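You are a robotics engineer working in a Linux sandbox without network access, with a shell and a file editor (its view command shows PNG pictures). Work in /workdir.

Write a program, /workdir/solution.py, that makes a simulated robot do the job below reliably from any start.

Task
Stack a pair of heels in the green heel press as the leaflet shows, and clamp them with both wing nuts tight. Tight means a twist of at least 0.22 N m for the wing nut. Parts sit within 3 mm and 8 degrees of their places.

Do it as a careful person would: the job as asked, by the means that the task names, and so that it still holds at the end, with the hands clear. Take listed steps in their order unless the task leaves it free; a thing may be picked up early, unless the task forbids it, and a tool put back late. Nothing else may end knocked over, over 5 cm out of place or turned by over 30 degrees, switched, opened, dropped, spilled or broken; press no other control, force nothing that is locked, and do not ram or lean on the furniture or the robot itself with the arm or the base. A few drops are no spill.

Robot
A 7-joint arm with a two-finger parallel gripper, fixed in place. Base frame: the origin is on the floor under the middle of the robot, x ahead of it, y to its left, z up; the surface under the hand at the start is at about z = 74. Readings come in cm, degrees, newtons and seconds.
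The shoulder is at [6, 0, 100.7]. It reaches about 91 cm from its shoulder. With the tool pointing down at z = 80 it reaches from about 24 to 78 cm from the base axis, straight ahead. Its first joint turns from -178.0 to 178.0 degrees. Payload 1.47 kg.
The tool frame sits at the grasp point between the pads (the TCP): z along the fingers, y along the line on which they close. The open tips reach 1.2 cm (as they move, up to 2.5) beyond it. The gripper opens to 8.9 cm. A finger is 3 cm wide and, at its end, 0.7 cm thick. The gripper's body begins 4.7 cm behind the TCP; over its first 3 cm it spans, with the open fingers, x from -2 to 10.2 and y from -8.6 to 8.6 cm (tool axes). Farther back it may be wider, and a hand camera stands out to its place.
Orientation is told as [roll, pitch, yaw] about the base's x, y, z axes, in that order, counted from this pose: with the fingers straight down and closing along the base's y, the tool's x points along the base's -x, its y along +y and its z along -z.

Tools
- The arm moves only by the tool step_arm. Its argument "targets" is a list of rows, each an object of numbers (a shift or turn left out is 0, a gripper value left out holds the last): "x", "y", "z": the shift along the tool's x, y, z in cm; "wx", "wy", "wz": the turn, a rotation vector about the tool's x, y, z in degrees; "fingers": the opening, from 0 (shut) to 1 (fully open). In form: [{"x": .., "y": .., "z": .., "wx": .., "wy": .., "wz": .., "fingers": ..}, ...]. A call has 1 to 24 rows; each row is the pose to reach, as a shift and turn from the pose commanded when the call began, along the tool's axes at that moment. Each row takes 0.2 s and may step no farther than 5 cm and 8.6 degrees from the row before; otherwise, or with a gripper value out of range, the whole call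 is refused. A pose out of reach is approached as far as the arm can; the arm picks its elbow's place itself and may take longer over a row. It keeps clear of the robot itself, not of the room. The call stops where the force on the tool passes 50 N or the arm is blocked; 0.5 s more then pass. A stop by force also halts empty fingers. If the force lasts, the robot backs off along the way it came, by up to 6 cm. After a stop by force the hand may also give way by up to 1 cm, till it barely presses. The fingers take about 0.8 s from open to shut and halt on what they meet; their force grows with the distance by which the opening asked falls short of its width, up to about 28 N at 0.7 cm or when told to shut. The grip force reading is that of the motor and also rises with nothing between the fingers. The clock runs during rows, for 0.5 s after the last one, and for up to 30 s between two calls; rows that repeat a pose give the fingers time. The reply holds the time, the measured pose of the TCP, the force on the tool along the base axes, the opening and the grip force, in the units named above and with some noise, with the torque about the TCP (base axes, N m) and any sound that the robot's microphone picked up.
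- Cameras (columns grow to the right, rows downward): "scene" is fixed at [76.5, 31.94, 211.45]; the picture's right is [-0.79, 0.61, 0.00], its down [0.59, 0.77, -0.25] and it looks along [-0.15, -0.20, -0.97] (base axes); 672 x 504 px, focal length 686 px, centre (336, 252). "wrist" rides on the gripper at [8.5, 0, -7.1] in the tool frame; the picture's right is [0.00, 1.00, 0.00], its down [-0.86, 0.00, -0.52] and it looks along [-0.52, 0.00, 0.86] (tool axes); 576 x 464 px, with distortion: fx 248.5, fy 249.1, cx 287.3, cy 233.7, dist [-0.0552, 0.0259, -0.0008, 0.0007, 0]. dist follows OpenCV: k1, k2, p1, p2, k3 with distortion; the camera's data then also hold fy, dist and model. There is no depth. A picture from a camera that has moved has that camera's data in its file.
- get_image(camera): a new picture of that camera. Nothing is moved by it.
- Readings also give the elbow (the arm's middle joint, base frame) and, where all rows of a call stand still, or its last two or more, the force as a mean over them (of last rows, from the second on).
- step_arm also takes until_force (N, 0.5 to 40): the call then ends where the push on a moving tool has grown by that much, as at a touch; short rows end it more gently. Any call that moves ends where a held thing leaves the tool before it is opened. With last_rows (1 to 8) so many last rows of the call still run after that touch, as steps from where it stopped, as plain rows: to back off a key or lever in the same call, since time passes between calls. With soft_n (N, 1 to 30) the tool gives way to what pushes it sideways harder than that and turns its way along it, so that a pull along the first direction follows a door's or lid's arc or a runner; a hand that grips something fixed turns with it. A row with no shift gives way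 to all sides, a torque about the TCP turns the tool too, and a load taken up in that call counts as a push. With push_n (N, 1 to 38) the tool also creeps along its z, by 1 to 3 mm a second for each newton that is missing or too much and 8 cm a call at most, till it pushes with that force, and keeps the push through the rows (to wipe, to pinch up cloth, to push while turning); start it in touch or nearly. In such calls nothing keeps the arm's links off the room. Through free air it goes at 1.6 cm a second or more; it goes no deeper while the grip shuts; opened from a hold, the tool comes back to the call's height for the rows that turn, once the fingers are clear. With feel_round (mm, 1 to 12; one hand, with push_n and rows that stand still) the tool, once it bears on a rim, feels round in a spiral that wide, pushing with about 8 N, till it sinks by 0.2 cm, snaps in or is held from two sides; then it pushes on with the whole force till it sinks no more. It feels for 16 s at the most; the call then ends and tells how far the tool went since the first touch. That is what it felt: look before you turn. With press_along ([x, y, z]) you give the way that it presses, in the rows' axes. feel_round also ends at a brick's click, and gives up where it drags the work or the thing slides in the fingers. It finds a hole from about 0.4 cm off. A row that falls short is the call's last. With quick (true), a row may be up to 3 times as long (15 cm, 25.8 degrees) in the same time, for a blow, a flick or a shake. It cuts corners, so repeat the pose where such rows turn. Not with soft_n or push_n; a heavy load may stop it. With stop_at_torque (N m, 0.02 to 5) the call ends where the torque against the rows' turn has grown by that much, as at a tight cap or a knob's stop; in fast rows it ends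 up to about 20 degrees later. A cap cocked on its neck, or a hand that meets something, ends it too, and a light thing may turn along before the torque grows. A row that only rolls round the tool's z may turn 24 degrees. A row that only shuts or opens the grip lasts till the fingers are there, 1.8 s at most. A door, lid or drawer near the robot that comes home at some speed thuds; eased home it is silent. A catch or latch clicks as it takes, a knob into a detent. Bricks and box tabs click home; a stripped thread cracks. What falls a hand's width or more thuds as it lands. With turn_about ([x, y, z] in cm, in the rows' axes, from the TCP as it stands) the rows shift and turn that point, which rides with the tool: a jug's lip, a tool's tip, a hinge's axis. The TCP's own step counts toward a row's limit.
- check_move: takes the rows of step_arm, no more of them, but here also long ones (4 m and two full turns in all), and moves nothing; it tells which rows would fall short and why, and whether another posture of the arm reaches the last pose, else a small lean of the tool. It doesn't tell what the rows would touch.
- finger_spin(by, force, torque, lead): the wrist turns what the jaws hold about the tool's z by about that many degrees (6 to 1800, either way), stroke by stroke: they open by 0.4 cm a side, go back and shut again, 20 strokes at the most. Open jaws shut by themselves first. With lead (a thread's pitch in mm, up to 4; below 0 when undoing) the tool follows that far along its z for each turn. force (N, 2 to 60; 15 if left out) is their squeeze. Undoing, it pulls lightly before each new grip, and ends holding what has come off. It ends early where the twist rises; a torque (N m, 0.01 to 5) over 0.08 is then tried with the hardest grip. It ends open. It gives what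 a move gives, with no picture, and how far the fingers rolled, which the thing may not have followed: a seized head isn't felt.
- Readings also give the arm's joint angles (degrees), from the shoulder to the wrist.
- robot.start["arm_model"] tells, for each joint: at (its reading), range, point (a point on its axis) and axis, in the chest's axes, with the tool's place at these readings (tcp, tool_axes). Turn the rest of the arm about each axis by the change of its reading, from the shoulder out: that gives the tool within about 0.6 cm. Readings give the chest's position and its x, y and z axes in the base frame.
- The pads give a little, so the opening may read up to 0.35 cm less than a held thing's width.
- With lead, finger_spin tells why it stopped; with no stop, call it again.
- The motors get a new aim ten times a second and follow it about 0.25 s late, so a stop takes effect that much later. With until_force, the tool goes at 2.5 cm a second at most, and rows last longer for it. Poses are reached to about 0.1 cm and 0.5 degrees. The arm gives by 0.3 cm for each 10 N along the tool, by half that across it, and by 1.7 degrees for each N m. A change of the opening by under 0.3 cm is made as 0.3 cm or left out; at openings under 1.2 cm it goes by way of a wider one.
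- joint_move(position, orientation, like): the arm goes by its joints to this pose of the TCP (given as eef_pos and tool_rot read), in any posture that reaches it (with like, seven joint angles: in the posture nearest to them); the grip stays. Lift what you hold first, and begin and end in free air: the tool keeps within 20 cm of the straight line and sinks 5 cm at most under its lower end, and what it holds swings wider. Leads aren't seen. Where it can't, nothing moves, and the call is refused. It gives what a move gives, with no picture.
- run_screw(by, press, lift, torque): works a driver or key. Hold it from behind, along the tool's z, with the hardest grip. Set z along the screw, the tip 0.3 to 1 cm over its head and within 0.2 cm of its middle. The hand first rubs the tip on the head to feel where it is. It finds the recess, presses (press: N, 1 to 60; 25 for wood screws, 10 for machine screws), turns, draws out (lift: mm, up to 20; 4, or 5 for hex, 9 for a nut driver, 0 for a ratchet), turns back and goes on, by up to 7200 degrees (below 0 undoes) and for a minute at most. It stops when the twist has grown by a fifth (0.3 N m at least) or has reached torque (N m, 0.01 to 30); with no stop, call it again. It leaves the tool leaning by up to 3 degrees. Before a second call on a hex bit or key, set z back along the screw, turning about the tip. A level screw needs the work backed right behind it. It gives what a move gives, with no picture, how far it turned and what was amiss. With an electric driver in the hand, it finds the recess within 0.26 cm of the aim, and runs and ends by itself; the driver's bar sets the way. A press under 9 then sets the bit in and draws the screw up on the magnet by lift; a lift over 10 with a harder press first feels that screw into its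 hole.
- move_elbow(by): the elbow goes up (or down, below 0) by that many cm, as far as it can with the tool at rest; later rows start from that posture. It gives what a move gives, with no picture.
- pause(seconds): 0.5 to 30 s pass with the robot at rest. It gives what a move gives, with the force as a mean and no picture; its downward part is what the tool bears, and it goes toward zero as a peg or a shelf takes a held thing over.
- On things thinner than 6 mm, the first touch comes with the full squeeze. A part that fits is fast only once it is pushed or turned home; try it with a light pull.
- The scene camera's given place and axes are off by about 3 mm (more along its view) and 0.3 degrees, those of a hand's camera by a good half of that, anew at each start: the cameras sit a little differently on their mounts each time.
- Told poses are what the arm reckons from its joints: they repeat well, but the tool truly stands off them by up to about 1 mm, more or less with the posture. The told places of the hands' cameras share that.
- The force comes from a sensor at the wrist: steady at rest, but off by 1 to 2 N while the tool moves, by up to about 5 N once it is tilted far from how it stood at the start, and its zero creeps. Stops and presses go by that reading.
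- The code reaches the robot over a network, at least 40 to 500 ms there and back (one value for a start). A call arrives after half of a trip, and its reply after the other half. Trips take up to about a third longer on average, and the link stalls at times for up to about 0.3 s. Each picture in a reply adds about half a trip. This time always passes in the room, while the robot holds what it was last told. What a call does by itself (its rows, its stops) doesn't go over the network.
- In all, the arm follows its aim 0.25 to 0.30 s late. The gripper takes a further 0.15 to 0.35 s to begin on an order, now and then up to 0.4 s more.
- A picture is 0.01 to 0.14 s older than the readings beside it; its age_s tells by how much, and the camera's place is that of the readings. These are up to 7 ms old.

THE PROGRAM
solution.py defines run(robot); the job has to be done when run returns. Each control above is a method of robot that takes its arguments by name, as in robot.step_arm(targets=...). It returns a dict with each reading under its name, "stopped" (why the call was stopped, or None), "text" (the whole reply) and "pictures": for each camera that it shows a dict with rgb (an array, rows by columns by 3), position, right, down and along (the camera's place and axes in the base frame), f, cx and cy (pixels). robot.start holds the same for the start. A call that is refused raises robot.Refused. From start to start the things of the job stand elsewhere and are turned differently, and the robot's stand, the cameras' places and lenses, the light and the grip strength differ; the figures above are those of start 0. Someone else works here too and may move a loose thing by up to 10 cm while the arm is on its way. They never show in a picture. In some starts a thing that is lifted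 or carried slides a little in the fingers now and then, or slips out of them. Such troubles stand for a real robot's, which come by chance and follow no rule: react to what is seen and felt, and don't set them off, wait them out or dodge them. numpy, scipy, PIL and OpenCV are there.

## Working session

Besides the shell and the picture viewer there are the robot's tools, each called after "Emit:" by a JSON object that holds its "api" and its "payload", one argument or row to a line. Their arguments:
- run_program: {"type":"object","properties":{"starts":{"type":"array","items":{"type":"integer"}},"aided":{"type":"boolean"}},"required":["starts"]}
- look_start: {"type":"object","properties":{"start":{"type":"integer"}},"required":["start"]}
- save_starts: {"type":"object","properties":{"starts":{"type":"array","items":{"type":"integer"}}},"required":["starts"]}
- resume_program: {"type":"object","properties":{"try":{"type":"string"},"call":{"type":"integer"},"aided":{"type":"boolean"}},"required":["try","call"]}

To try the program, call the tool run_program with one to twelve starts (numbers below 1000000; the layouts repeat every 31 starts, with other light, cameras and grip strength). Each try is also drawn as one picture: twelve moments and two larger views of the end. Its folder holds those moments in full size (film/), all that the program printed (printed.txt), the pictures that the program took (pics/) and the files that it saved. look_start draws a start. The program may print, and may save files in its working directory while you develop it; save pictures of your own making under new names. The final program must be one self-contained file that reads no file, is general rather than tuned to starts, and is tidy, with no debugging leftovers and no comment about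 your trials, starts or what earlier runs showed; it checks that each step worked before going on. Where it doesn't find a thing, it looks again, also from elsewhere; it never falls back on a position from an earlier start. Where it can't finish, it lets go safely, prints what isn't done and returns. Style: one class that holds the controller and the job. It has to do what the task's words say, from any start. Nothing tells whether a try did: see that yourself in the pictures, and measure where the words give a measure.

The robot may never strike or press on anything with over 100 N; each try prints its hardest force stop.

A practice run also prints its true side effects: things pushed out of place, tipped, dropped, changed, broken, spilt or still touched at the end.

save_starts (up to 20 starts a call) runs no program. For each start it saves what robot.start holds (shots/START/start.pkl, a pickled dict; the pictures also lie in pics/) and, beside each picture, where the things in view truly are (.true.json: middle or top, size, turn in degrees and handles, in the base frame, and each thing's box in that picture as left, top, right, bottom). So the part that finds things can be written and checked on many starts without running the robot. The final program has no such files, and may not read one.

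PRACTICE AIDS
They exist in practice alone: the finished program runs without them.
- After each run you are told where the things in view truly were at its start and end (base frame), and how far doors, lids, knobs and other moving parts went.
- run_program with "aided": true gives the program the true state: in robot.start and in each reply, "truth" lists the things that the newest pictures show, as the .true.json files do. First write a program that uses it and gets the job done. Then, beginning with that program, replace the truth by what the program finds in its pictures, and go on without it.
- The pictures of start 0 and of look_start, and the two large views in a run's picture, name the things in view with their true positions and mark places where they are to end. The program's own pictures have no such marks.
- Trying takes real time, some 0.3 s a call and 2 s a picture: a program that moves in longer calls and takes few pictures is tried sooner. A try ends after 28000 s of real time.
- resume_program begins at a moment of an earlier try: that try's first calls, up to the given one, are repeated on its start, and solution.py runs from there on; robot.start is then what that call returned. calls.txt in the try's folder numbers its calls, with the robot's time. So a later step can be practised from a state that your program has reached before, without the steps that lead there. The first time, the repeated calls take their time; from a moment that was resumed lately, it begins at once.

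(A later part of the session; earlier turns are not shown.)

```bash
cd /workdir && cat src/d_finding.py && cat t51.py && cat dbg/trace.py && cat mk.sh
```

```text
# ---------------------------------------------------------------------------- finding

def ramp(values, zero, one):
    return np.clip((values - zero) / (one - zero), 0, 1)


def heights(kind, pose):
    return carry(pose, MODELS[kind].skin)[:, 2]


def spot_press(view):
    """Likely poses of the press, best first: green patches of its size and shape."""
    cell = 0.5
    tones, seen, points = plan_view(view, (30, 0, BENCH_Z + PLATE_TOP), 80, cell)
    green = ramp(tones[..., 1], -0.19, -0.29) * ramp(tones[..., 2], -0.38, -0.3)
    green = np.where(seen, green, 0).astype(np.float32)
    middle = (len(green) - 1) / 2
    best, best_yaw = np.zeros_like(green), np.zeros_like(green)
    for yaw in range(0, 180, 3):
        aligned = cv2.getRotationMatrix2D((middle, middle), yaw, 1)
        turned = cv2.warpAffine(green, aligned, green.shape)
        inner, outer = (cv2.boxFilter(turned, -1, size, normalize=False)
                        for size in ((51, 19), (59, 27)))
        score = cv2.warpAffine((2 * inner - outer) / (51 * 19), aligned, green.shape,
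                               flags=cv2.WARP_INVERSE_MAP | cv2.INTER_LINEAR)
        best_yaw[score > best] = yaw
        best = np.maximum(best, score)
    return [(best[at], shift(*points[at][:2], BENCH_Z) @ turn(Z, best_yaw[at]))
            for at in summits(best, 0.25, 20, 3)]


def confirm_press(view, guess):
    """The press's pose, the right way round, if its white heel outlines show near the guess."""
    poses = [fit([view], PRESS, guess @ shift(x, y) @ turn(Z, yaw), (1, 1, 0.05, 0, 0, 3),
                 reaches=(7, 5, 3.5, 2.5, 2))
             for x, y, yaw in product((0, -1, 1), (0, -1, 1), (0, 180))]
    best = max(poses, key=lambda pose: support(view, PRESS, pose)[0])
    return best if support(view, PRESS, best)[0] > 0.5 else None


def paper(view, press):
    """How much each pixel looks like paper, compared with the bench round the press."""
    tones = cv2.GaussianBlur(view.tones, (0, 0), 1.2)
    bench = carry(press, box(np.arange(-25, 26), np.arange(-25, 16), (0,)))
    bench = bench[in_sight(view, bench)]
    if len(bench) > 200:
        tones -= np.median(sample(tones, project(view, bench)), 0)
    return ramp(tones[..., 2], -0.1, -0.18) * ramp(tones[..., 0], -0.9, -0.6)


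def leaflet_rims(eye):
    """Points on a leaflet's lower and side outlines as seen from some places, and the way in."""
    slope, steps = np.array([0, 0.5, 0.866]), np.linspace(1, 16, 8)[:, None]
    yield box(np.linspace(-19, 19, 12), (0,), (0.7,)), 0.9 * slope
    for side in (-1, 1):
        shows_stand = side * eye[:, :1, None] > 21
        rim = np.where(shows_stand, steps * (0, 0.6, 0), steps * slope + (0, 0, 0.7))
        yield rim + (21 * side, 0, 0), np.array([-0.9 * side, 0, 0])


def spot_leaflets(views, press):
    """Poses of the cards that stand behind the press: paper within an outline, none round it."""
    places = box(np.arange(-80, 30, 0.75), np.arange(9, 30, 0.75), (0,))
    papers, rated = [paper(view, press) for view in views], []
    for yaw in range(-9, 10, 3):
        turned = press @ turn(Z, yaw)
        origins = carry(turn(Z, -yaw), places)
        total, count = np.zeros((2, 3, len(places)))
        for view, likeness in zip(views, papers):
            eye = carry(inverse(turned), view.eye[:3, 3]) - origins
            for index, (rim, inward) in enumerate(leaflet_rims(eye)):
                inner, outer = (project(view, carry(turned, origins[:, None] + rim + step))
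                                for step in (inward, -inward))
                seen = sample(view.usable, inner) * sample(view.usable, outer)
                total[index] += (seen * (sample(likeness, inner) - sample(likeness, outer))).sum(1)
                count[index] += seen.sum(1)
        score = (total / (count + 3)).sum(0)
        rated += [(score[i], turned @ shift(*origins[i])) for i in np.nonzero(score > 0.8)[0]]
    found = []
    for _, pose in sorted(rated, key=lambda entry: -entry[0]):
        if all(apart(pose, other) > 41 for other in found):
            found.append(fit(views, LEAFLET, pose, (0.7, 0.7, 0.2, 0, 0, 2)))
    return found


def outline_places(view, kinds, centre, half, height, yaws, cell, least, count):
    """Poses at which the top face of one of the kinds, at that height, matches the edges."""
    margin = int(max(np.linalg.norm(MODELS[kind].outline, axis=1).max() for kind in kinds) / cell)
    tones, seen, points = plan_view(view, (*centre[:2], height), half + (margin + 1) * cell, cell)
    tried = list(product(kinds, yaws))
    outlines = [(carry(turn(Z, yaw), MODELS[kind].top[::2, :3]),
                 carry(turn(Z, yaw), MODELS[kind].top[::2, 3:6])) for kind, yaw in tried]
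    score, which = sweep(edge_field(tones, seen), cell, outlines, margin + 1)
    places = []
    for row, column in summits(score, least, int(1.5 / cell), count):
        kind, yaw = tried[which[row, column]]
        x, y, _ = points[row + margin + 1, column + margin + 1]
        places.append(shift(x, y, height - MODELS[kind].thickness) @ turn(Z, yaw))
    return places


def face_tones(view, kind, pose):
    """The tones of a flat part's top face, its brightness counted from the bench round it."""
    model = MODELS[kind]
    rim = model.top[:, :3]
    inward = np.cross(UP, model.top[:, 3:6])
    face = carry(pose, np.r_[rim + 0.45 * inward, rim + 0.8 * inward])
    ring = carry(pose, np.r_[rim - 1.6 * inward, rim - 2.6 * inward, rim - 3.6 * inward])
    face, ring = (sample(view.tones, project(view, points))[in_sight(view, points)]
                  for points in (face, ring))
    if len(face) < 10:
        return np.full(3, 9.0)
    bench = ring[(abs(ring[:, 1:]) < 0.09).all(1), 0]
    return np.median(face, 0) - (np.median(bench) if len(bench) > 10 else 0, 0, 0)


def colour_gap(tones, kind, shaded=False):
    """How far tones are from a part's colour; a `shaded` face may be darker than a level one."""
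    gap = tones - MODELS[kind].colour
    gap[..., 0] -= shaded * np.clip(gap[..., 0], -0.5, 0.1)
    return np.linalg.norm(gap / (0.35, 0.12, 0.13), axis=-1)


def sighting(view, kind, pose):
    """A part as one picture shows it; `trust` tells how well, and how much of it, is seen."""
    agree, seen = support(view, kind, pose)
    if kind == NUT:
        sound = agree > 0.45 and brass_overlap(view, pose) > 0.55
    else:
        holes, holes_seen = support(view, kind, pose, HOLE)
        sound = (agree > (0.55 if kind in LAYERS else 0.68) and holes > 0.35 and holes_seen > 0.4
                 and colour_gap(face_tones(view, kind, pose), kind) < 2.4)
    return SimpleNamespace(kind=kind, pose=pose, views=[view], agree=agree, fallen=False,
                           trust=agree * seen if sound and seen > 0.5 else 0.0)


def unseen(kind, pose, fallen=False):
    """A part that is taken to be at a pose; a `fallen` one may lie on or against anything."""
    return SimpleNamespace(kind=kind, pose=pose, views=[], fallen=fallen,
                           trust=0.5 if fallen else 0.1)


def settle_flat(views, kind, pose):
    """Fit a flat part as lying level, or as propped up on something if that fits clearly better."""
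    reaches = (6, 5, 3.5, 2.5, 2, 2)
    flat = fit(views, kind, pose, (0.5, 0.5, 0.05, 0, 0, 8), reaches=reaches)
    propped = fit(views, kind, flat, (0.5, 0.5, 0.7, 4, 6, 3), flat[:3, :3], reaches)
    gain = np.mean([support(v, kind, propped)[0] - support(v, kind, flat)[0] for v in views])
    propped = raised(propped, max(0, BENCH_Z - 0.05 - heights(kind, propped).min()))
    moved = abs(heights(kind, propped) - heights(kind, flat)).max()
    return propped if (gain > 0.02 if kind == CAUL else gain > 0.1 and moved > 0.4) else flat


def spot_bars(view, kind, centre, half, bottoms):
    found = [sighting(view, kind, settle_flat([view], kind, pose)) for bottom in bottoms
             for pose in outline_places(view, [kind], centre, half, bottom + MODELS[kind].thickness,
                                        range(0, 180, 2), 0.25, 0.35, 3)
             if colour_gap(face_tones(view, kind, pose), kind) < 3]
    return sorted((part for part in found if part.trust), key=lambda part: -part.trust)[:1]


def spot_layers(view, centre, half, bottom):
    found = []
    for pose in outline_places(view, LAYERS, centre, half, bottom + LAYER_THICKNESS,
                               range(0, 360, 15), 0.2, 0.38, 25):
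        tones = face_tones(view, LAYERS[-1], pose)
        kind = min(LAYERS, key=lambda kind: colour_gap(tones, kind))
        if colour_gap(tones, kind) < 2.6 and all(apart(pose, part.pose) > 3 for part in found):
            part = sighting(view, kind, settle_flat([view], kind, pose))
            if part.trust:
                found.append(part)
    return found


def brass(view):
    """How much each pixel looks like brass."""
    if not hasattr(view, "brass"):
        _, red, yellow = np.moveaxis(cv2.GaussianBlur(view.tones, (0, 0), 0.7), 2, 0)
        likeness = ramp(yellow - 0.9 * red, 0.17, 0.3) * ramp(yellow, 0.15, 0.3)
        view.brass = cv2.morphologyEx(likeness, cv2.MORPH_CLOSE, np.ones((3, 3)))
    return view.brass * view.usable


def nut_image(view, pose, corner, size):
    image = np.zeros((size, size), np.uint8)
    for piece in MODELS[NUT].pieces:
        pixels = (project(view, carry(pose, piece)) - corner) * 16
        cv2.fillConvexPoly(image, cv2.convexHull(pixels.astype(np.int32)), 1, shift=4)
    return image


def nut_window(view, pose):
    """Corner and size of a square of the picture round a nut."""
    middle = carry(pose, (0, 0, 1.1))
    half = int(3.6 * view.focal[0] / ((middle - view.eye[:3, 3]) @ view.eye[:3, 2]).clip(5))
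    return project(view, middle).round() - half, 2 * half + 1


def cut_out(image, corner, size):
    return cv2.warpAffine(image, np.c_[np.eye(2), -corner], (size, size))


def brass_overlap(view, pose):
    window = nut_window(view, pose)
    drawn = nut_image(view, pose, *window) * cut_out(view.usable, *window)
    seen = cut_out(brass(view), *window)
    return (drawn * seen).sum() / max(np.maximum(drawn, seen).sum(), 1)


def on_level(view, pixel, height):
    """The point at a given height that shows at a pixel."""
    ray = cv2.undistortPoints(np.array([[(pixel - view.centre) / view.focal]]), np.eye(3),
                              view.lens)[0, 0]
    ray = view.eye[:3, :3] @ np.r_[ray, 1]
    return view.eye[:3, 3] + ray * (height - view.eye[2, 3]) / min(ray[2], -1e-3)


UPRIGHT = np.eye(4)
ON_ITS_SIDE = shift(0, 1.15, HUB_RADIUS) @ turn(X, 90)
WINGS_DOWN = shift(0, 0.33, 0) @ turn(X, 121) @ shift(0, HUB_RADIUS, -HUB_HEIGHT)
ON_ITS_HEAD = shift(z=WING[:, 1].max()) @ turn(X, 180)
NUT_RESTS = (UPRIGHT, ON_ITS_SIDE, WINGS_DOWN, ON_ITS_HEAD, ON_ITS_SIDE @ turn(Z, 18),
             ON_ITS_SIDE @ turn(Z, -18))


def under_nut(pose):
    """The level frame under a nut's middle, from which its rests are counted."""
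    x, y, _ = carry(pose, (0, 0, 1.15))
    bottom = min(carry(pose, piece)[:, 2].min() for piece in MODELS[NUT].pieces)
    if not 45 < tilt(pose) < 160:
        return shift(x, y, bottom) @ turn(Z, heading(pose))
    return shift(x, y, bottom) @ turn(Z, np.degrees(np.arctan2(pose[0, 2], -pose[1, 2])))


def settle_nut(views, unders):
    """The pose that fits best among all the ways in which a nut may rest on some frames."""
    poses = [fit(views, NUT, under @ rest, (0.4, 0.4, 0.05, 0, 0, 10))
             for under, rest in product(unders, NUT_RESTS)]
    return max(poses, key=lambda pose: sum(support(view, NUT, pose)[0] for view in views))


def nut_places(view, centre, half, bottom):
    """For each patch of brass, the frames on which a nut would cover it in each of its rests."""
    _, _, stats, middles = cv2.connectedComponentsWithStats((brass(view) > 0.5).astype(np.uint8))
    for area, middle in zip(stats[1:, cv2.CC_STAT_AREA], middles[1:]):
        x, y, _ = point = on_level(view, middle, bottom + 1)
        size = area * ((point - view.eye[:3, 3]) @ view.eye[:3, 2] / view.focal[0]) ** 2
        if not 1.8 < size < 14 or abs(point[:2] - centre[:2]).max() > half:
            continue
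        unders = []
        for rest in NUT_RESTS[:4]:
            poses = []
            for yaw in range(0, 360, 15):
                pose = shift(x, y, bottom) @ turn(Z, yaw) @ rest
                corner, width = nut_window(view, pose)
                drawn = np.argwhere(nut_image(view, pose, corner, width)).mean(0)[::-1] + corner
                poses.append(shift(*(point - on_level(view, drawn, bottom + 1))) @ pose)
            unders.append(max(poses, key=lambda pose: brass_overlap(view, pose)) @ inverse(rest))
        yield unders


def spot_nuts(view, centre, half, bottom):
    found = []
    for unders in nut_places(view, centre, half, bottom):
        part = sighting(view, NUT, settle_nut([view], unders))
        if part.trust and all(apart(part.pose, other.pose) > 2 for other in found):
            found.append(part)
    return found


def leaning_places(view, kind, centre, half):
    """Poses at which one face of a flat part, tilted any way and at any height, matches edges."""
    cell, rim = 0.3, MODELS[kind].top[::2, :6] * (1, 1, 0, 1, 1, 0)
    yaws = range(0, 360, 15) if kind in LAYERS else range(0, 180, 2)
    ways = range(0, 180, 30) if kind in LAYERS else [0]
    warps = [size * turn(Z, yaw - way)[:3, :3] * (1, squash, 1) @ turn(Z, way)[:3, :3]
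             for size, squash, yaw, way in product((0.92, 1.02, 1.13), (1.13, 1, 0.85, 0.7, 0.55),
                                                   yaws, ways) if squash != 1 or way == 0]
    outlines = [(rim[:, :3] @ warp.T, rim[:, 3:] @ warp.T) for warp in warps]
    margin = int(1.3 * abs(rim).max() / cell) + 1
    tones, seen, points = plan_view(view, centre, half + margin * cell, cell)
    coloured = cv2.dilate(ramp(colour_gap(tones, kind, True), 1.9, 1.3), np.ones((5, 5)))
    field = edge_field(tones, seen) * coloured.astype(np.float32)
    score, which = sweep(field, cell, outlines, margin)
    for row, column in summits(score, 0.25, 2, 40):
        matched = points[row + margin, column + margin] + outlines[which[row, column]][0]
        matched = carry(inverse(view.eye), matched)
        _, turns, shifts, _ = cv2.solvePnPGeneric(
            rim[:, :3].copy(), matched[:, :2] / matched[:, 2:], np.eye(3), None,
            flags=cv2.SOLVEPNP_IPPE)
        for rotation, origin in zip(turns, shifts):
            yield (view.eye @ twist(np.r_[origin.ravel(), np.degrees(rotation.ravel())])
                   @ shift(z=-MODELS[kind].thickness))


def has_its_colour(view, kind, pose):
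    """Whether a part's colour shows at a pose, in whatever light falls on it there."""
    if kind == NUT:
        return brass_overlap(view, pose) > 0.4
    return colour_gap(face_tones(view, kind, pose), kind, True) < 1.8


def has_room(kind, pose, obstacles):
    """Whether a part could be at a pose without being inside the bench or a known thing."""
    skin = carry(pose, MODELS[kind].skin)
    core = 0.6 * skin + 0.4 * skin.mean(0)
    return skin[:, 2].min() > BENCH_Z - 0.4 and gaps(core, obstacles).min() > -0.25


def borne_out(views, kind, pose):
    """The share of a part's edges in sight that several pictures bear out."""
    agree, seen = np.array([support(view, kind, pose) for view in views]).T
    return agree @ seen / (seen.sum() + 0.3)


def lies_plainly(kind, pose):
    """Whether a part rests on the bench alone."""
    return heights(kind, pose).min() < BENCH_Z + 0.3 and (kind == NUT or tilt(pose) < 2.5)


def fallen_places(view, kind, centre):
    """Rough poses of a part that lies anyhow near a place, as one picture suggests them."""
    if kind == NUT:
        poses = (under @ rest for bottom in (0, PLATE_TOP, 4.5, BAR_TOP)
                 for unders in nut_places(view, centre, 14, BENCH_Z + bottom)
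                 for under, rest in zip(unders, NUT_RESTS))
    else:
        poses = leaning_places(view, kind, centre, 14)
    poses = (pose for pose in poses if has_its_colour(view, kind, pose))
    return [shift(*depth * unit(pose[:3, 3] - view.eye[:3, 3])) @ pose
            for pose in islice(poses, 32 if kind == NUT else 10) for depth in (-0.6, 0.6)]


def spot_fallen(views, kind, centre, seats, obstacles, chance):
    """The pose of a part that lies anyhow near a place, from pictures on all sides; or None."""
    views = [copy(view, obstacles) for view in views]

    def rated(guess):
        pose = fit(views, kind, guess, (1, 1, 1, 12, 12, 12), reaches=(9, 7, 5, 4, 3, 2.5, 2))
        coloured = sum(has_its_colour(view, kind, pose) for view in views) > 1
        sound = coloured and has_room(kind, pose, obstacles)
        return SimpleNamespace(pose=pose, agree=borne_out(views, kind, pose) if sound else 0)

    if kind == NUT:
        seats = [raised(seat, -0.3) @ turn(Z, yaw) for seat in seats for yaw in range(0, 180, 30)]
    guesses = seats + [guess for view in views for guess in fallen_places(view, kind, centre)]
    found = [rated(guess) for guess in guesses]
    for index, jolt in enumerate(chance.normal(0, (0.6, 0.6, 0.4, 12, 12, 25), (60, 6))):
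        found.sort(key=lambda entry: -entry.agree)
        if not found or found[0].agree > 0.7:
            break
        found.append(rated(found[index % 3 % len(found)].pose @ twist(jolt)))
    best = max(found, key=lambda entry: entry.agree, default=None)
    if best is None or best.agree < 0.48:
        return None
    if kind != NUT and best.pose[2, 2] < 0:
        return best.pose @ shift(z=MODELS[kind].thickness) @ turn(Y, 180)
    return best.pose


def sharpness(part):
    """How good a sighting is: much of the part seen, and from near by."""
    if not part.views:
        return 0.0
    return part.trust / np.linalg.norm(part.views[-1].eye[:3, 3] - part.pose[:3, 3])


def better_of(old, new):
    """What to believe of a part that is sighted again near its known place."""
    view, sharper = new.views[-1], max(old, new, key=sharpness)
    if old.kind not in LAYERS and old.views:
        views = old.views[-2:] + [view]
        if old.kind == NUT:
            pose = settle_nut(views, [under_nut(old.pose), under_nut(new.pose)])
        else:
            pose = settle_flat(views, old.kind, sharper.pose)
        both = sighting(view, old.kind, pose)
        if both.trust and both.agree > new.agree - 0.15:
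            both.trust, both.views = max(old.trust, new.trust), views
            return both
    return new if sharpness(new) > 0.8 * sharpness(old) or apart(old.pose, new.pose) > 0.8 else old


def lingers(view, part):
    """Whether a part's colour still shows at its known place."""
    if part.kind == NUT:
        return brass_overlap(view, part.pose) > 0.3
    return colour_gap(face_tones(view, part.kind, part.pose), part.kind) < 1.1


def looks_bare(tones, seen):
    """The cells of a plan view that have the bench's colour and no sharp edge."""
    slope = np.hypot(*(cv2.Sobel(tones[..., 0], cv2.CV_32F, *order, scale=0.125)
                       for order in ((1, 0), (0, 1))))
    odd = ((abs(tones[..., 1:]) > 0.085).any(2) | (slope > 0.11)) & seen
    odd = cv2.morphologyEx(odd.astype(np.uint8), cv2.MORPH_CLOSE, np.ones((3, 3)))
    return cv2.morphologyEx(odd, cv2.MORPH_OPEN, np.ones((3, 3))) == 0


def displacement(kind, first, second):
    """How far any point of a part is from its place in another pose."""
    skin = MODELS[kind].skin
    return np.linalg.norm(carry(first, skin) - carry(second, skin), axis=1).max()


def fit_in_hand(view, kind, tool, grip):
    """The pose of a held part and how well the picture bears it out; a slide counts against it."""
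    kind, pads, known = AS_HELD.get(kind, kind), tool @ shift(z=1.9), tool @ grip
    slides = sorted(product((0, -0.6, 0.6), (0, 0.6, -0.6), (0, -18, 18)), key=np.count_nonzero)
    tries = [(known, (3, 2.5, 2, 2))]
    tries += [(pads @ shift(x, 0, z) @ turn(Y, swing) @ inverse(pads) @ known,
               (12, 9, 6, 4, 3, 2.5, 2)) for x, z, swing in slides]
    best = 0.0, known, 0.0
    for index, (guess, reaches) in enumerate(tries):
        pose = fit([view], kind, guess, (0.4, 0.2, 0.15, 2, 4, 5), tool[:3, :3], reaches)
        agree, seen = support(view, kind, pose)
        score = agree - 0.1 * displacement(kind, pose, known)
        if score > best[0] and seen > 0.2:
            best = score, pose, agree
        if best[0] > 0.7 and index:
            break
    return best[1:]


def seat_support(views, part):
    """How well some pictures, on average, bear out that a part lies on its seat."""
    if colour_gap(face_tones(views[0], part.kind, part.pose), part.kind) > 4:
        return 0.0
    pose = fit(views, part.kind, part.pose, (0.15, 0.15, 0.1, 0, 0, 2), reaches=(3, 2.5, 2, 2))
    return np.mean([support(view, part.kind, pose)[0] for view in views])
from uv import *
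import sys
def rel(P,Ls): return [np.r_[(inverse(P)@l)[:2,3],heading(inverse(P)@l)].round(1).tolist() for l in Ls]
ims=[]
for d in sorted(glob.glob('runs/05[34]_start*'))[int(sys.argv[1])::2]:
    d=d[5:]; n=int(d[-3:])
    if not os.path.exists(f'shots/{n}'): continue
    V,P=first_views(d); st=load(f'shots/{n}/start.pkl'); s0,w0=start_views(n)
    hide_arm(s0,np.array(st['joint angles'])); hide_arm(V[0],posture(V[1].tool))
    t=time.process_time(); A=spot_leaflets([s0]+V,P); t=time.process_time()-t
    W=[uview(d,k) for k in upics(d)[2:10]]
    B=spot_leaflets([s0]+V+W,P)
    print(n,rel(P,A),'%.1fs |'%t,rel(P,B),flush=True)
    if n in(234,224,242,230): ims+=[cv2.resize(draw(v,[(LEAFLET,L) for L in A],1),(448,336)) for v in(s0,V[0])]
cv2.imwrite(f'v/b{sys.argv[1]}.png',np.hstack(ims)) if ims else 0


# ======================= debugging wrapper (not part of the final program)
import pickle, traceback, time as _time
np.set_printoptions(suppress=True,precision=2,linewidth=200)
LOG=open('log.txt','w')
def L(*a): print(*a,file=LOG,flush=True)
def PS(p): return '(%.2f %.2f %.2f y%.1f t%.1f)'%(*p[:3,3],heading(p),tilt(p))
class Rec:
    def __init__(s,robot): s._r=robot; s.start=robot.start; s.Refused=robot.Refused; s.n=0; s.truth={}; s.pics=0; s.last=robot.start; s.q=robot.start.get('joint angles')
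    def __getattr__(s,name):
        f=getattr(s._r,name)
        def call(**kw):
            s.n+=1
            try: d=f(**kw)
            except Exception as e: L('   #%d %s REFUSED %s'%(s.n,name,e),s.q,np.array(kw.get('like',0)),np.array(kw.get('position',0))); raise
            s.last=d; s.q=d.get('joint angles',s.q)
            for ln in d['text'].split('\n'):
                if 'sound' in ln or 'heard' in ln: L('SOUND',s.n,ln)
            if name!='get_image':
                o={k:v for k,v in kw.items() if k not in('targets','position','orientation','like')}
                t=kw.get('targets'); 
                L('      #%d %s %s %s t%.0f %s %s F%s T%s w%.2f %s'%(s.n,name[:4],(len(t),{k:round(v,2) for k,v in t[-1].items() if abs(v)>.02 or k=='fingers'}) if t else '',o or '',d['time'],d['eef_pos'],d['tool_rot'],d['wrist_force'],d['wrist_torque'],d['grip_width'],(d['stopped'] or '')[:70]),*(('q',np.round(d['joint angles']).astype(int),'dq %.0f'%abs(np.array(d['joint angles'])-kw['like']).max()) if 'like' in kw else ()))
            return d
        return call
class Traced(HeelPressJob):
    def __init__(s,r): super().__init__(r); JOB[0]=s
    def picture(s):
        v=super().picture(); d=s.robot.last; P=dict(d['pictures']['wrist']); P['rgb']=cv2.imencode('.png',P['rgb'])[1]
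        P.update(tp=s.tool[:3,3],tR=s.tool[:3,:3],grip=s.opening,truth=d.get('truth'),mount=s.mount,press=s.press,held=s.held and (s.held.kind,s.held.grip),
                 loose=[(p.kind,p.pose) for p in s.loose],stacked=[(p.kind,p.pose) for p in s.stacked],leaflets=s.leaflets,rack=s.rack)
        pickle.dump(P,open('c%04d.pkl'%s.robot.n,'wb')); L('      #%d picture'%s.robot.n); s.truth=d.get('truth') or []
        return v
    def err(s,kind,pose):
        m=MODELS[kind]; c=carry(pose,(0,0,1.15) if kind==NUT else (0,BREAST_Y+m.length/2 if kind in LAYERS else 0,m.thickness/2))
        T=[t for t in getattr(s,'truth',[]) if t['name']==kind]
        if not T: return ''
        t=min(T,key=lambda t:np.linalg.norm(c-t['centre'])); return 'err %s yaw %.0f/%s tilt %.0f/%s'%(c-t['centre'],heading(pose),t['yaw'],tilt(pose),t['tilt'])
    def check_grip(s):
        r=super().check_grip(); h=s.held; v=untwist(h.grip@(turn(X,180) if h.kind!=NUT else np.eye(4)))
        L('    grip',h.kind,h.grip[:3,3],'up',h.grip[:3,2],'x',h.grip[:3,0],'shift %.2f'%r,'final',h.final,'agree %.2f'%AG[0],s.err(h.kind,s.tool@h.grip)); return r
    def close_on(s,part,g):
        L('  grasp',part.kind,PS(part.pose),'tool y%.0f lean %.0f'%(heading(g.tool),180-tilt(g.tool)),'span %.1f open %.1f cost %.0f final %s'%(g.span,g.opening,g.cost,g.final),s.err(part.kind,part.pose)); return super().close_on(part,g)
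    def stroke(s,nut,t,a):
        g=nut.gap; r=super().stroke(nut,t,a); L('  stroke x%.0f T%.2f gap %.3f->%.3f'%(nut.stud[0,3],t,g,nut.gap),r); return r
    def settle(s,p):
        L('SETTLE',p.kind); super().settle(p)
    def feel_for_hole(s):
        z=s.tool[2,3]; super().feel_for_hole(); L('  feel',s.robot.last.get('the tool went since the first touch'),'dz %.2f'%(s.tool[2,3]-z),(s.robot.last['stopped'] or '')[:60])
    def release_at(s,pose,*a):
        L('  set down',PS(pose)); return super().release_at(pose,*a)
    def survey(s):
        L('press',PS(s.press),'mount',untwist(s.mount),'leaflets',[PS(l) for l in s.leaflets]); super().survey()
        L('known',[p.kind[:4] for p in s.loose],'rack',s.rack is not None and PS(s.rack)); cv2.imwrite('bare.png',((s.bare[::-1]+1)*127).astype(np.uint8))
    def save(s):
        st={k:v for k,v in vars(s).items() if k not in('robot','truth')}
        st['loose']=[SimpleNamespace(**{**vars(p),'views':[]}) for p in s.loose]
        pickle.dump(st,open('state%04d.pkl'%s.robot.n,'wb'))
    def fetch(s,kind):
        L('FETCH',kind,'at call',s.robot.n,'cpu %.0f'%_time.process_time()); s.save(); return super().fetch(kind)
AG=[0]; _fih=fit_in_hand
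def fit_in_hand(*a):
    r=_fih(*a); AG[0]=r[1]; return r
class Mishap(Exception):
    def __init__(s,m): L('MISHAP',m); super().__init__(m)
_sf=spot_fallen
def spot_fallen(views,kind,*a):
    t=_time.process_time(); r=_sf(views,kind,*a); L('HUNT',kind,'views',len(views),r is not None and PS(r),'cpu %.0f'%(_time.process_time()-t),r is not None and JOB[0].err(kind,r),'call',JOB[0].robot.n); return r
JOB=[None]
def run(robot):
    job=Traced(Rec(robot))
    try: job.run()
    except Exception: L(traceback.format_exc()); print(traceback.format_exc()[-200:])
    L('END cpu %.0f'%_time.process_time())
def resumed(robot,path):
    job=Traced(Rec(robot)); st=pickle.load(open(path,'rb'))
    for k in('tool','joints','opening','force','torque'): st.pop(k,None)
    vars(job).update(st); [setattr(p,'fallen',getattr(p,'fallen',False)) for p in job.loose]; [setattr(p,'snags',0) for p in job.stacked]; job.trail=[]; job.clutter=st.get('clutter',job.bare<-1); job.robot.n=int(path[-8:-4]); return job
def guarded(f):
    try: f()
    except Exception: L(traceback.format_exc()[-900:]); print(traceback.format_exc()[-150:])
#!/bin/bash
# usage: mk.sh [extra files]  -> solution.py
cd /workdir; cat src/[a-z]_*.py "$@" > solution.py; cat src/[a-z]_*.py > lib.py
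```

```bash
cd /workdir && sed -n 296,665p src/f_job.py
```

```text
        rated = []
        for guess in guesses:
            pose = fit([view], RACK, guess, (0.3, 0.3, 0, 0, 0, 1.5))
            agree, seen = support(view, RACK, pose)
            if agree > 0.55 and seen > 0.3:
                rated.append((agree * seen, pose))
        if rated:
            self.rack = max(rated, key=lambda entry: entry[0])[1]

    def map_bench(self, view, centre, half):
        """Mark where a picture shows bare bench (1) and where something unknown (-1)."""
        for part in self.loose:
            hide_thing(view, part.kind, part.pose, 0.5)
        if self.rack is not None:
            hide_thing(view, RACK, self.rack, 0.5)
        middle = np.round(centre[:2] / MAP_CELL) * MAP_CELL
        tones, seen, points = plan_view(view, np.r_[middle, BENCH_Z], half, MAP_CELL)
        bare = looks_bare(tones, seen)
        seen &= (abs(points[..., :2]) < MAP_HALF).all(2)
        self.bare[self.map_cells(points[seen])] = np.where(bare[seen], 1, -1)
        bench = cv2.morphologyEx((self.bare > 0).astype(np.uint8), cv2.MORPH_OPEN, np.ones((7, 7)))
        if bench.any():
            cv2.fillConvexPoly(bench, cv2.convexHull(cv2.findNonZero(bench)), 1)
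        self.clutter = (cv2.erode(bench, np.ones((3, 3))) > 0) & (self.bare < 0)

    @staticmethod
    def map_cells(points):
        cells = np.round((points[..., :2].clip(-MAP_HALF, MAP_HALF) + MAP_HALF) / MAP_CELL)
        return cells[..., 1].astype(int), cells[..., 0].astype(int)

    def look_at(self, point, distance=30):
        if self.aim_camera(point, distance):
            self.observe()

    def survey(self):
        for place in SURVEY_PLACES:
            self.look_at(carry(self.press, (*place, 0)), 32)

    def all_known(self, kind):
        return len(self.parts(kind)) >= self.needed(kind)

    def search(self, kind):
        """Look from more places, under the caul and on the press, for the parts of a kind."""
        for caul in [] if self.all_known(kind) else self.parts(CAUL):
            if caul.pose[2, 3] > BENCH_Z + 0.2:
                self.move_away(caul)
        for place in FARTHER_PLACES + SURVEY_PLACES:
            if not self.all_known(kind):
                self.look_at(carry(self.press, (*place, 0)), 26)
        for place in [self.press, self.rack] + self.bad_grasps[-2:]:
            if place is not None and not self.all_known(kind):
                self.hunt(kind, place)

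    def hunt(self, kind, place):
        """Look from all sides for a part that may have fallen anyhow near a place."""
        centre, views = np.r_[place[:2, 3], BENCH_Z + 3], []
        for yaw in bearing(place) + self.chance.uniform(-30, 30) + np.array([-135, -45, 45, 135]):
            if self.aim_camera(centre, 32 if kind in (CAUL, BAR) else 25,
                               (yaw - 25, yaw, yaw + 25), (0, 12, 24)):
                self.set_fingers(FULL_OPENING)
                views.append(self.picture())
                self.observe(copy(views[-1]))
        if len(views) < 2:
            return
        for part in self.parts(kind):
            if apart(part.pose, place) < 14 and not (
                    lies_plainly(kind, part.pose) and borne_out(views, kind, part.pose) > 0.62):
                self.forget(part)
        while not self.all_known(kind):
            pose = spot_fallen(views, kind, centre, self.seats(kind), self.obstacles(), self.chance)
            if pose is None:
                break
            seats = [seat for seat in self.seats(kind) if alike(seat, pose, 0.35, 4)]
            if seats and kind != NUT:
                self.stacked.append(SimpleNamespace(kind=kind, pose=seats[0]))
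            else:
                self.loose.append(unseen(kind, pose, not lies_plainly(kind, pose)))

    def lose(self, part, why):
        """Break off a step after which a part has to be looked for anew."""
        self.falls[part.kind] = part.pose
        self.forget(part)
        raise Mishap(why)

    # ---- picking up and setting down

    def seats(self, kind):
        """The poses in which the next part of a kind may end."""
        taken = [part.pose for part in self.stacked if part.kind == kind]
        height = PLATE_TOP + LAYER_THICKNESS * (LAYERS.index(kind) if kind in LAYERS else 5)
        if kind in LAYERS:
            seats = [self.press @ shift(x, HEEL_Y, height) for x in (-HEEL_X, HEEL_X)]
        elif kind == NUT:
            seats = [self.press @ shift(x, 0, STUD_TOP) for x in (-STUD_X, STUD_X)]
        else:
            height += MODELS[CAUL].thickness * (kind == BAR)
            seats = [self.press @ shift(z=height) @ turn(Z, yaw) for yaw in (0, 180)]
        return [seat for seat in seats if all(apart(seat, pose) > 2 for pose in taken)]

    def best_seat(self, kind, grip, span, obstacles):
        """The seat that is easiest to reach with a grip, with its posture and cost; or None."""
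        options = []
        for seat in self.seats(kind):
            tool = seat @ inverse(grip)
            joints = working_posture(tool, obstacles, entry_height(kind, seat, self.press) + 2)
            drops = [drop for drop in (0, 0.3, 0.6)
                     if finger_gap(raised(tool, drop + 0.4), span + 1.2, obstacles) > 0.2]
            if joints is not None and drops:
                cost = (0.1 * strain(joints) + 3 * max(0, 2 - arm_gap(joints, obstacles))
                        + 25 * drops[0])
                options.append(SimpleNamespace(pose=seat, joints=joints, drop=drops[0], cost=cost))
        return min(options, key=lambda option: option.cost, default=None)

    def risk(self, joints, opening):
        """A cost for coming low over places where something unknown shows on the bench."""
        fingers = carry(forward(joints), finger_probes(opening))
        balls = arm_balls(joints)
        balls = balls[balls[:, 2] - balls[:, 3] < BENCH_Z + 8]
        rims = balls[:, None, :2] + balls[:, None, 3:] * circle((0, 0), 0.7, 6)
        points = np.r_[fingers[fingers[:, 2] < BENCH_Z + 4.5, :2], rims.reshape(-1, 2)]
        return min(2 * self.clutter[self.map_cells(points)].sum(), 30)

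    def best_grasp(self, kind, pose, grasps, obstacles):
        """The best of some grasps that fits in among the obstacles, or None."""
        if gaps(carry(pose, MODELS[kind].skin) + (0, 0, 0.5), obstacles).min() < -0.5:
            return None
        best = None
        for grasp in sorted(grasps, key=lambda g: g.cost + 40 * (not g.final)):
            cost = grasp.cost + 40 * (not grasp.final)
            if best is not None and cost >= best.cost:
                break
            for spare in (1.5, 1.1, 0.7):
                grasp.opening = min(grasp.span + spare, FULL_OPENING)
                if finger_gap(raised(grasp.tool, 0.3), grasp.opening, obstacles) > 0.2 + spare / 4:
                    break
            gap = min(finger_gap(grasp.tool, grasp.opening, obstacles),
                      finger_gap(grasp.tool, grasp.span, obstacles))
            fits = gap > 0.15 and tip_height(grasp.tool, grasp.span) > -0.2
            joints = working_posture(grasp.tool, obstacles) if fits else None
            if joints is None:
                continue
            cost += (10 * (1.5 - spare) + 25 * max(0, 0.6 - gap) + (strain(joints) / 17) ** 2
                     + self.risk(joints, grasp.opening)
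                     + 50 * sum(alike(grasp.tool, tool) for tool in self.bad_grasps))
            if grasp.final and kind != NUT:
                seat = self.best_seat(kind, inverse(grasp.tool) @ pose, grasp.span, obstacles)
                grasp.final = seat is not None
                cost += seat.cost if grasp.final else 40
            if best is None or cost < best.cost:
                best, grasp.cost, grasp.joints = grasp, cost, joints
        return best

    def plan_for(self, part, *without, bonus=10):
        """The grasp to take a part with, were some other parts not there; or None.

        Grasps that the hand already stands over get a bonus.
        """
        kind, pose, obstacles = part.kind, part.pose, self.obstacles((part,) + without)

        def best(grasps):
            for grasp in grasps:
                if apart(grasp.tool, self.tool) < 2.5:
                    grasp.cost -= bonus * alike(raised(grasp.tool, HOVER), self.tool)
            return self.best_grasp(kind, pose, grasps, obstacles)

        lows = [-0.5, -0.15, TIP_GAP, 0.27] if part.fallen else [TIP_GAP]
        plans = [best([grasp for low in lows for grasp in grasps_for(kind, pose, low)])]
        if (part.fallen or kind not in (CAUL, BAR)) and (plans[0] is None or plans[0].cost > 75):
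            if part.fallen:
                lows = [-0.4, *np.arange(0.27, np.ptp(heights(kind, pose)) - 0.3, 0.9)]
            plans += [best(makeshift_grasps(kind, pose, low)) for low in lows]
        return min(filter(None, plans), key=lambda plan: plan.cost, default=None)

    def pick(self, part):
        """Take up a part, after a last look at it from just above."""
        for looks in range(7):
            grasp = self.plan_for(part, bonus=10 * max(looks, 1))
            if grasp is None:
                self.drag(part)
                self.lose(part, f"there was no room to grip the {part.kind}")
            hover = raised(grasp.tool, HOVER)
            if alike(self.tool, hover):
                return self.close_on(part, grasp)
            if not self.travel(posture(hover, grasp.joints)):
                self.bad_grasps += [grasp.tool] * 2
                continue
            self.observe()
            if not any(part is other for other in self.loose):
                raise Mishap(f"the {part.kind} is no longer where it was")
        self.lose(part, f"the {part.kind} was not made out well enough")

    def drag(self, part):
        """Press on a part with the fingertips and draw it a little way towards more room."""
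        obstacles, skin = self.obstacles((part,)), carry(part.pose, MODELS[part.kind].skin)
        footprint, options = level(skin[:, :2], BENCH_Z - 3), []
        for way, yaw in product(level(circle((0, 0), 1, 16), 0), range(0, 360, 30)):
            tool = pinch(shift(*skin.mean(0)), yaw, 0, 0, 0, 0.3, 0).tool
            if all(finger_gap(shift(*far * way) @ tool, 0, obstacles) > 0.1 for far in range(4)):
                room = sum(gaps(footprint + far * way, obstacles).min() for far in range(1, 4))
                joints = working_posture(tool, obstacles)
                if joints is not None:
                    options.append((room - 0.02 * strain(joints) + self.chance.random(),
                                    way, tool, joints))
        for _, way, tool, joints in sorted(options, key=lambda option: -option[0])[:3]:
            if self.travel(posture(raised(tool, HOVER), joints)):
                self.set_fingers(0)
                self.lower(tool[2, 3] - 1, 0.25, 4)
                steps = np.arange(0, 3.5, 0.25)[:, None] * np.r_[way @ self.tool[:3, :3], 0, 0, 0]
                self.run_rows(steps, push_n=8)
                part.pose = shift(*3 * way) @ part.pose
                return

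    def close_on(self, part, grasp):
        self.glide(raised(grasp.tool, 3.5), opening=grasp.opening)
        self.set_fingers(grasp.opening)
        lowest = tip_height(grasp.tool, grasp.span)
        swing = (tip_reach(grasp.span - 0.2) - tip_reach(self.opening)) * -grasp.tool[2, 2]
        height = grasp.tool[2, 3]
        self.bad_grasps.append(grasp.tool)
        part.views, part.trust = [], 0.1
        blocked = self.glide(raised(grasp.tool, 0.3), 0.4, until_force=4)
        if not blocked and lowest < 0.4:
            if self.lower(height - lowest - swing - 0.5, 0.12, 4):
                height = self.tool[2, 3] + swing + lowest
            blocked = height > grasp.tool[2, 3] + 0.4
        if blocked:
            self.lose(part, f"the fingers met something beside the {part.kind}")
        self.glide(raised(grasp.tool, height - grasp.tool[2, 3]))
        self.set_fingers(0)
        if not (0.25 if part.kind == NUT else grasp.span / 2) < self.opening < grasp.span + 0.8:
            self.set_fingers(grasp.opening + 0.5)
            self.lose(part, f"the fingers missed the {part.kind}")
        self.forget(part)
        self.held = SimpleNamespace(kind=part.kind, width=self.opening, final=grasp.final,
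                                    grip=inverse(grasp.tool) @ part.pose)
        self.rise(4.5)
        self.check_grip()
        self.bad_grasps.pop()

    def check_grip(self):
        """See how the part sits in the fingers; tell how far it has shifted since last seen."""
        held, view = self.held, self.picture()
        pose, agree = fit_in_hand(view, held.kind, self.tool, held.grip)
        if agree < 0.45:
            held.final = False
            return 0.0
        before, held.grip = held.grip, inverse(self.tool) @ pose
        return displacement(held.kind, before, held.grip)

    def resting_places(self, ways, margin):
        """Tool poses that lay the held part `margin` clear of all else, each with its rest."""
        kind, obstacles = self.held.kind, self.obstacles()
        room = cv2.distanceTransform((self.bare > 0).astype(np.uint8), cv2.DIST_L2, 3) * MAP_CELL
        places = box(np.arange(-70, 80, 2.5), np.arange(-70, 70, 2.5), (BENCH_Z,))
        reach = np.linalg.norm((places - SHOULDER)[:, :2], axis=1)
        keep = (reach > 28) & (reach < 67) & (room[self.map_cells(places)] > 2)
        places, reach = places[keep], reach[keep]
        effort = (np.linalg.norm((places - self.tool[:3, 3])[:, :2], axis=1) + abs(reach - 48)
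                  + 0.5 * np.linalg.norm(places - self.press[:3, 3], axis=1)
                  - 3 * np.minimum(room[self.map_cells(places)], 11))
        options = []
        for (cost, tool, rest), yaw in product(ways, range(0, 360, 15)):
            tool, rest = turn(Z, yaw) @ tool, turn(Z, yaw) @ rest
            points = places[:, None] + carry(rest, MODELS[kind].skin[::3]) * (1, 1, 0)
            costs = effort + cost + 0.05 * np.linalg.norm(untwist(inverse(self.tool) @ tool)[3:])
            options += [(costs[i], places[i], tool, rest)
                        for i in np.nonzero(room[self.map_cells(points)].min(1) > 0.7)[0]]
        for _, place, tool, rest in sorted(options, key=lambda option: option[0]):
            footprint = level((place + carry(rest, MODELS[kind].skin))[:, :2], BENCH_Z - 3)
            if gaps(footprint, obstacles).min() > margin:
                yield shift(*place) @ tool, shift(*place) @ rest

    def ways_down(self, ways, margin, choosy):
        """Ways to set the held part down; if `choosy`, so that it can be taken up properly."""
        kind, obstacles, checks = self.held.kind, self.obstacles(), 0
        for tool, pose in islice(self.resting_places(ways, margin), 3000):
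            if finger_gap(tool, self.opening + 1.6, obstacles) < 0.6:
                continue
            joints = working_posture(tool, obstacles, 4)
            if joints is None or self.risk(joints, self.opening) > 6:
                continue
            if choosy:
                checks += 1
                if checks > 250:
                    return
                grasps = [grasp for grasp in grasps_for(kind, pose) if grasp.final]
                again = strain(joints) < 60 and self.best_grasp(kind, pose, grasps, obstacles)
                if not again or again.cost > 30:
                    continue
            yield tool, pose, posture(raised(tool, 4), joints)

    def set_down(self):
        """Lay the held part on a free place of the bench, or else on whatever is under it."""
        held = self.held.kind, self.held.grip, self.opening
        proper, anyhow = releases(*held), [release_as_held(*held)]
        for wishes in ((proper, 4.0, True), (proper, 1.2, True), (proper, 1.0, False),
                       (anyhow, 1.0, False)):
            for tool, pose, above in islice(self.ways_down(*wishes), 3):
                if self.travel(above):
                    return self.release_at(pose, tool)
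        self.lower(BENCH_Z, 0.4, 4)
        part = unseen(self.held.kind, self.tool @ self.held.grip)
        self.let_go(1.6)
        self.lose(part, f"there was no free place for the {part.kind}")

    def release_at(self, pose, tool):
        if not self.glide(raised(tool, 0.7), 0.5, until_force=4):
            self.lower(tool[2, 3] - 1.0, 0.12, 4)
        kind = self.held.kind
        self.let_go(1.6)
        self.loose.append(unseen(kind, pose))
        self.rise(HOVER)
        self.observe()

    def let_go(self, spare):
        self.held = None
        self.set_fingers(self.opening + spare)

    def move_away(self, part, depth=0):
        """Set a part down elsewhere and look at the place where it lay."""
        place = part.pose[:3, 3].copy()
        self.take(part, depth)
        self.set_down()
        self.look_at(place, 26)

    def take(self, part, depth=0):
        """Pick up a part, first moving away a neighbour that blocks it."""
        if self.plan_for(part) is None and depth < 2:
            near = sorted((other for other in self.loose if other is not part
                           and apart(other.pose, part.pose) < 17),
                          key=lambda other: apart(other.pose, part.pose) + 20 * (other.kind == BAR))
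            for other in near:
                if self.plan_for(part, other) is not None:
                    self.move_away(other, depth + 1)
                    break
        self.pick(part)

    def fetch(self, kind):
        """Take up the part of a kind that is easiest to get."""
        plans = [(self.plan_for(part), part) for part in self.parts(kind)]
        _, part = min(plans, key=lambda p: p[0].cost - 1e3 * p[1].fallen if p[0] else 1e3)
        if kind == NUT and not part.fallen:
            self.inspect_nut(part)
            if is_rolled(part.pose) and self.press_wings(part):
                self.inspect_nut(part)
        self.take(part)

    def inspect_nut(self, nut):
        """Look at a nut along its bore, which shows how it lies."""
        yaws = heading(under_nut(nut.pose)) + np.array([90, -90, 60, -60, 120, -120])
        if self.aim_camera(carry(nut.pose, (0, 0, 1.15)), 18, yaws, (0, 12)):
            self.observe()
        if not any(nut is part for part in self.loose):
            raise Mishap("the wing nut is no longer where it was")

    def press_wings(self, nut):
        """Tip both wings of a rolled nut onto the bench; tell whether there was room for it."""
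        obstacles, wings = self.obstacles((nut,)), under_nut(nut.pose) @ shift(y=-0.65 - PAD_HALF)
        for yaw in (-90, 90):
            tool = pinch(wings, yaw, 0, 0, 2.7, 0.3, 0).tool
            joints = working_posture(tool, obstacles)
            if joints is None or finger_gap(tool, 2.7, obstacles) < 0.3:
                continue
            if self.travel(posture(raised(tool, HOVER), joints)):
                self.glide(raised(tool, 2.5), opening=2.7)
                self.glide(tool, 0.12, until_force=4)
                self.rise(HOVER)
                nut.views, nut.trust = [], 0.1
                return True
        return False
```

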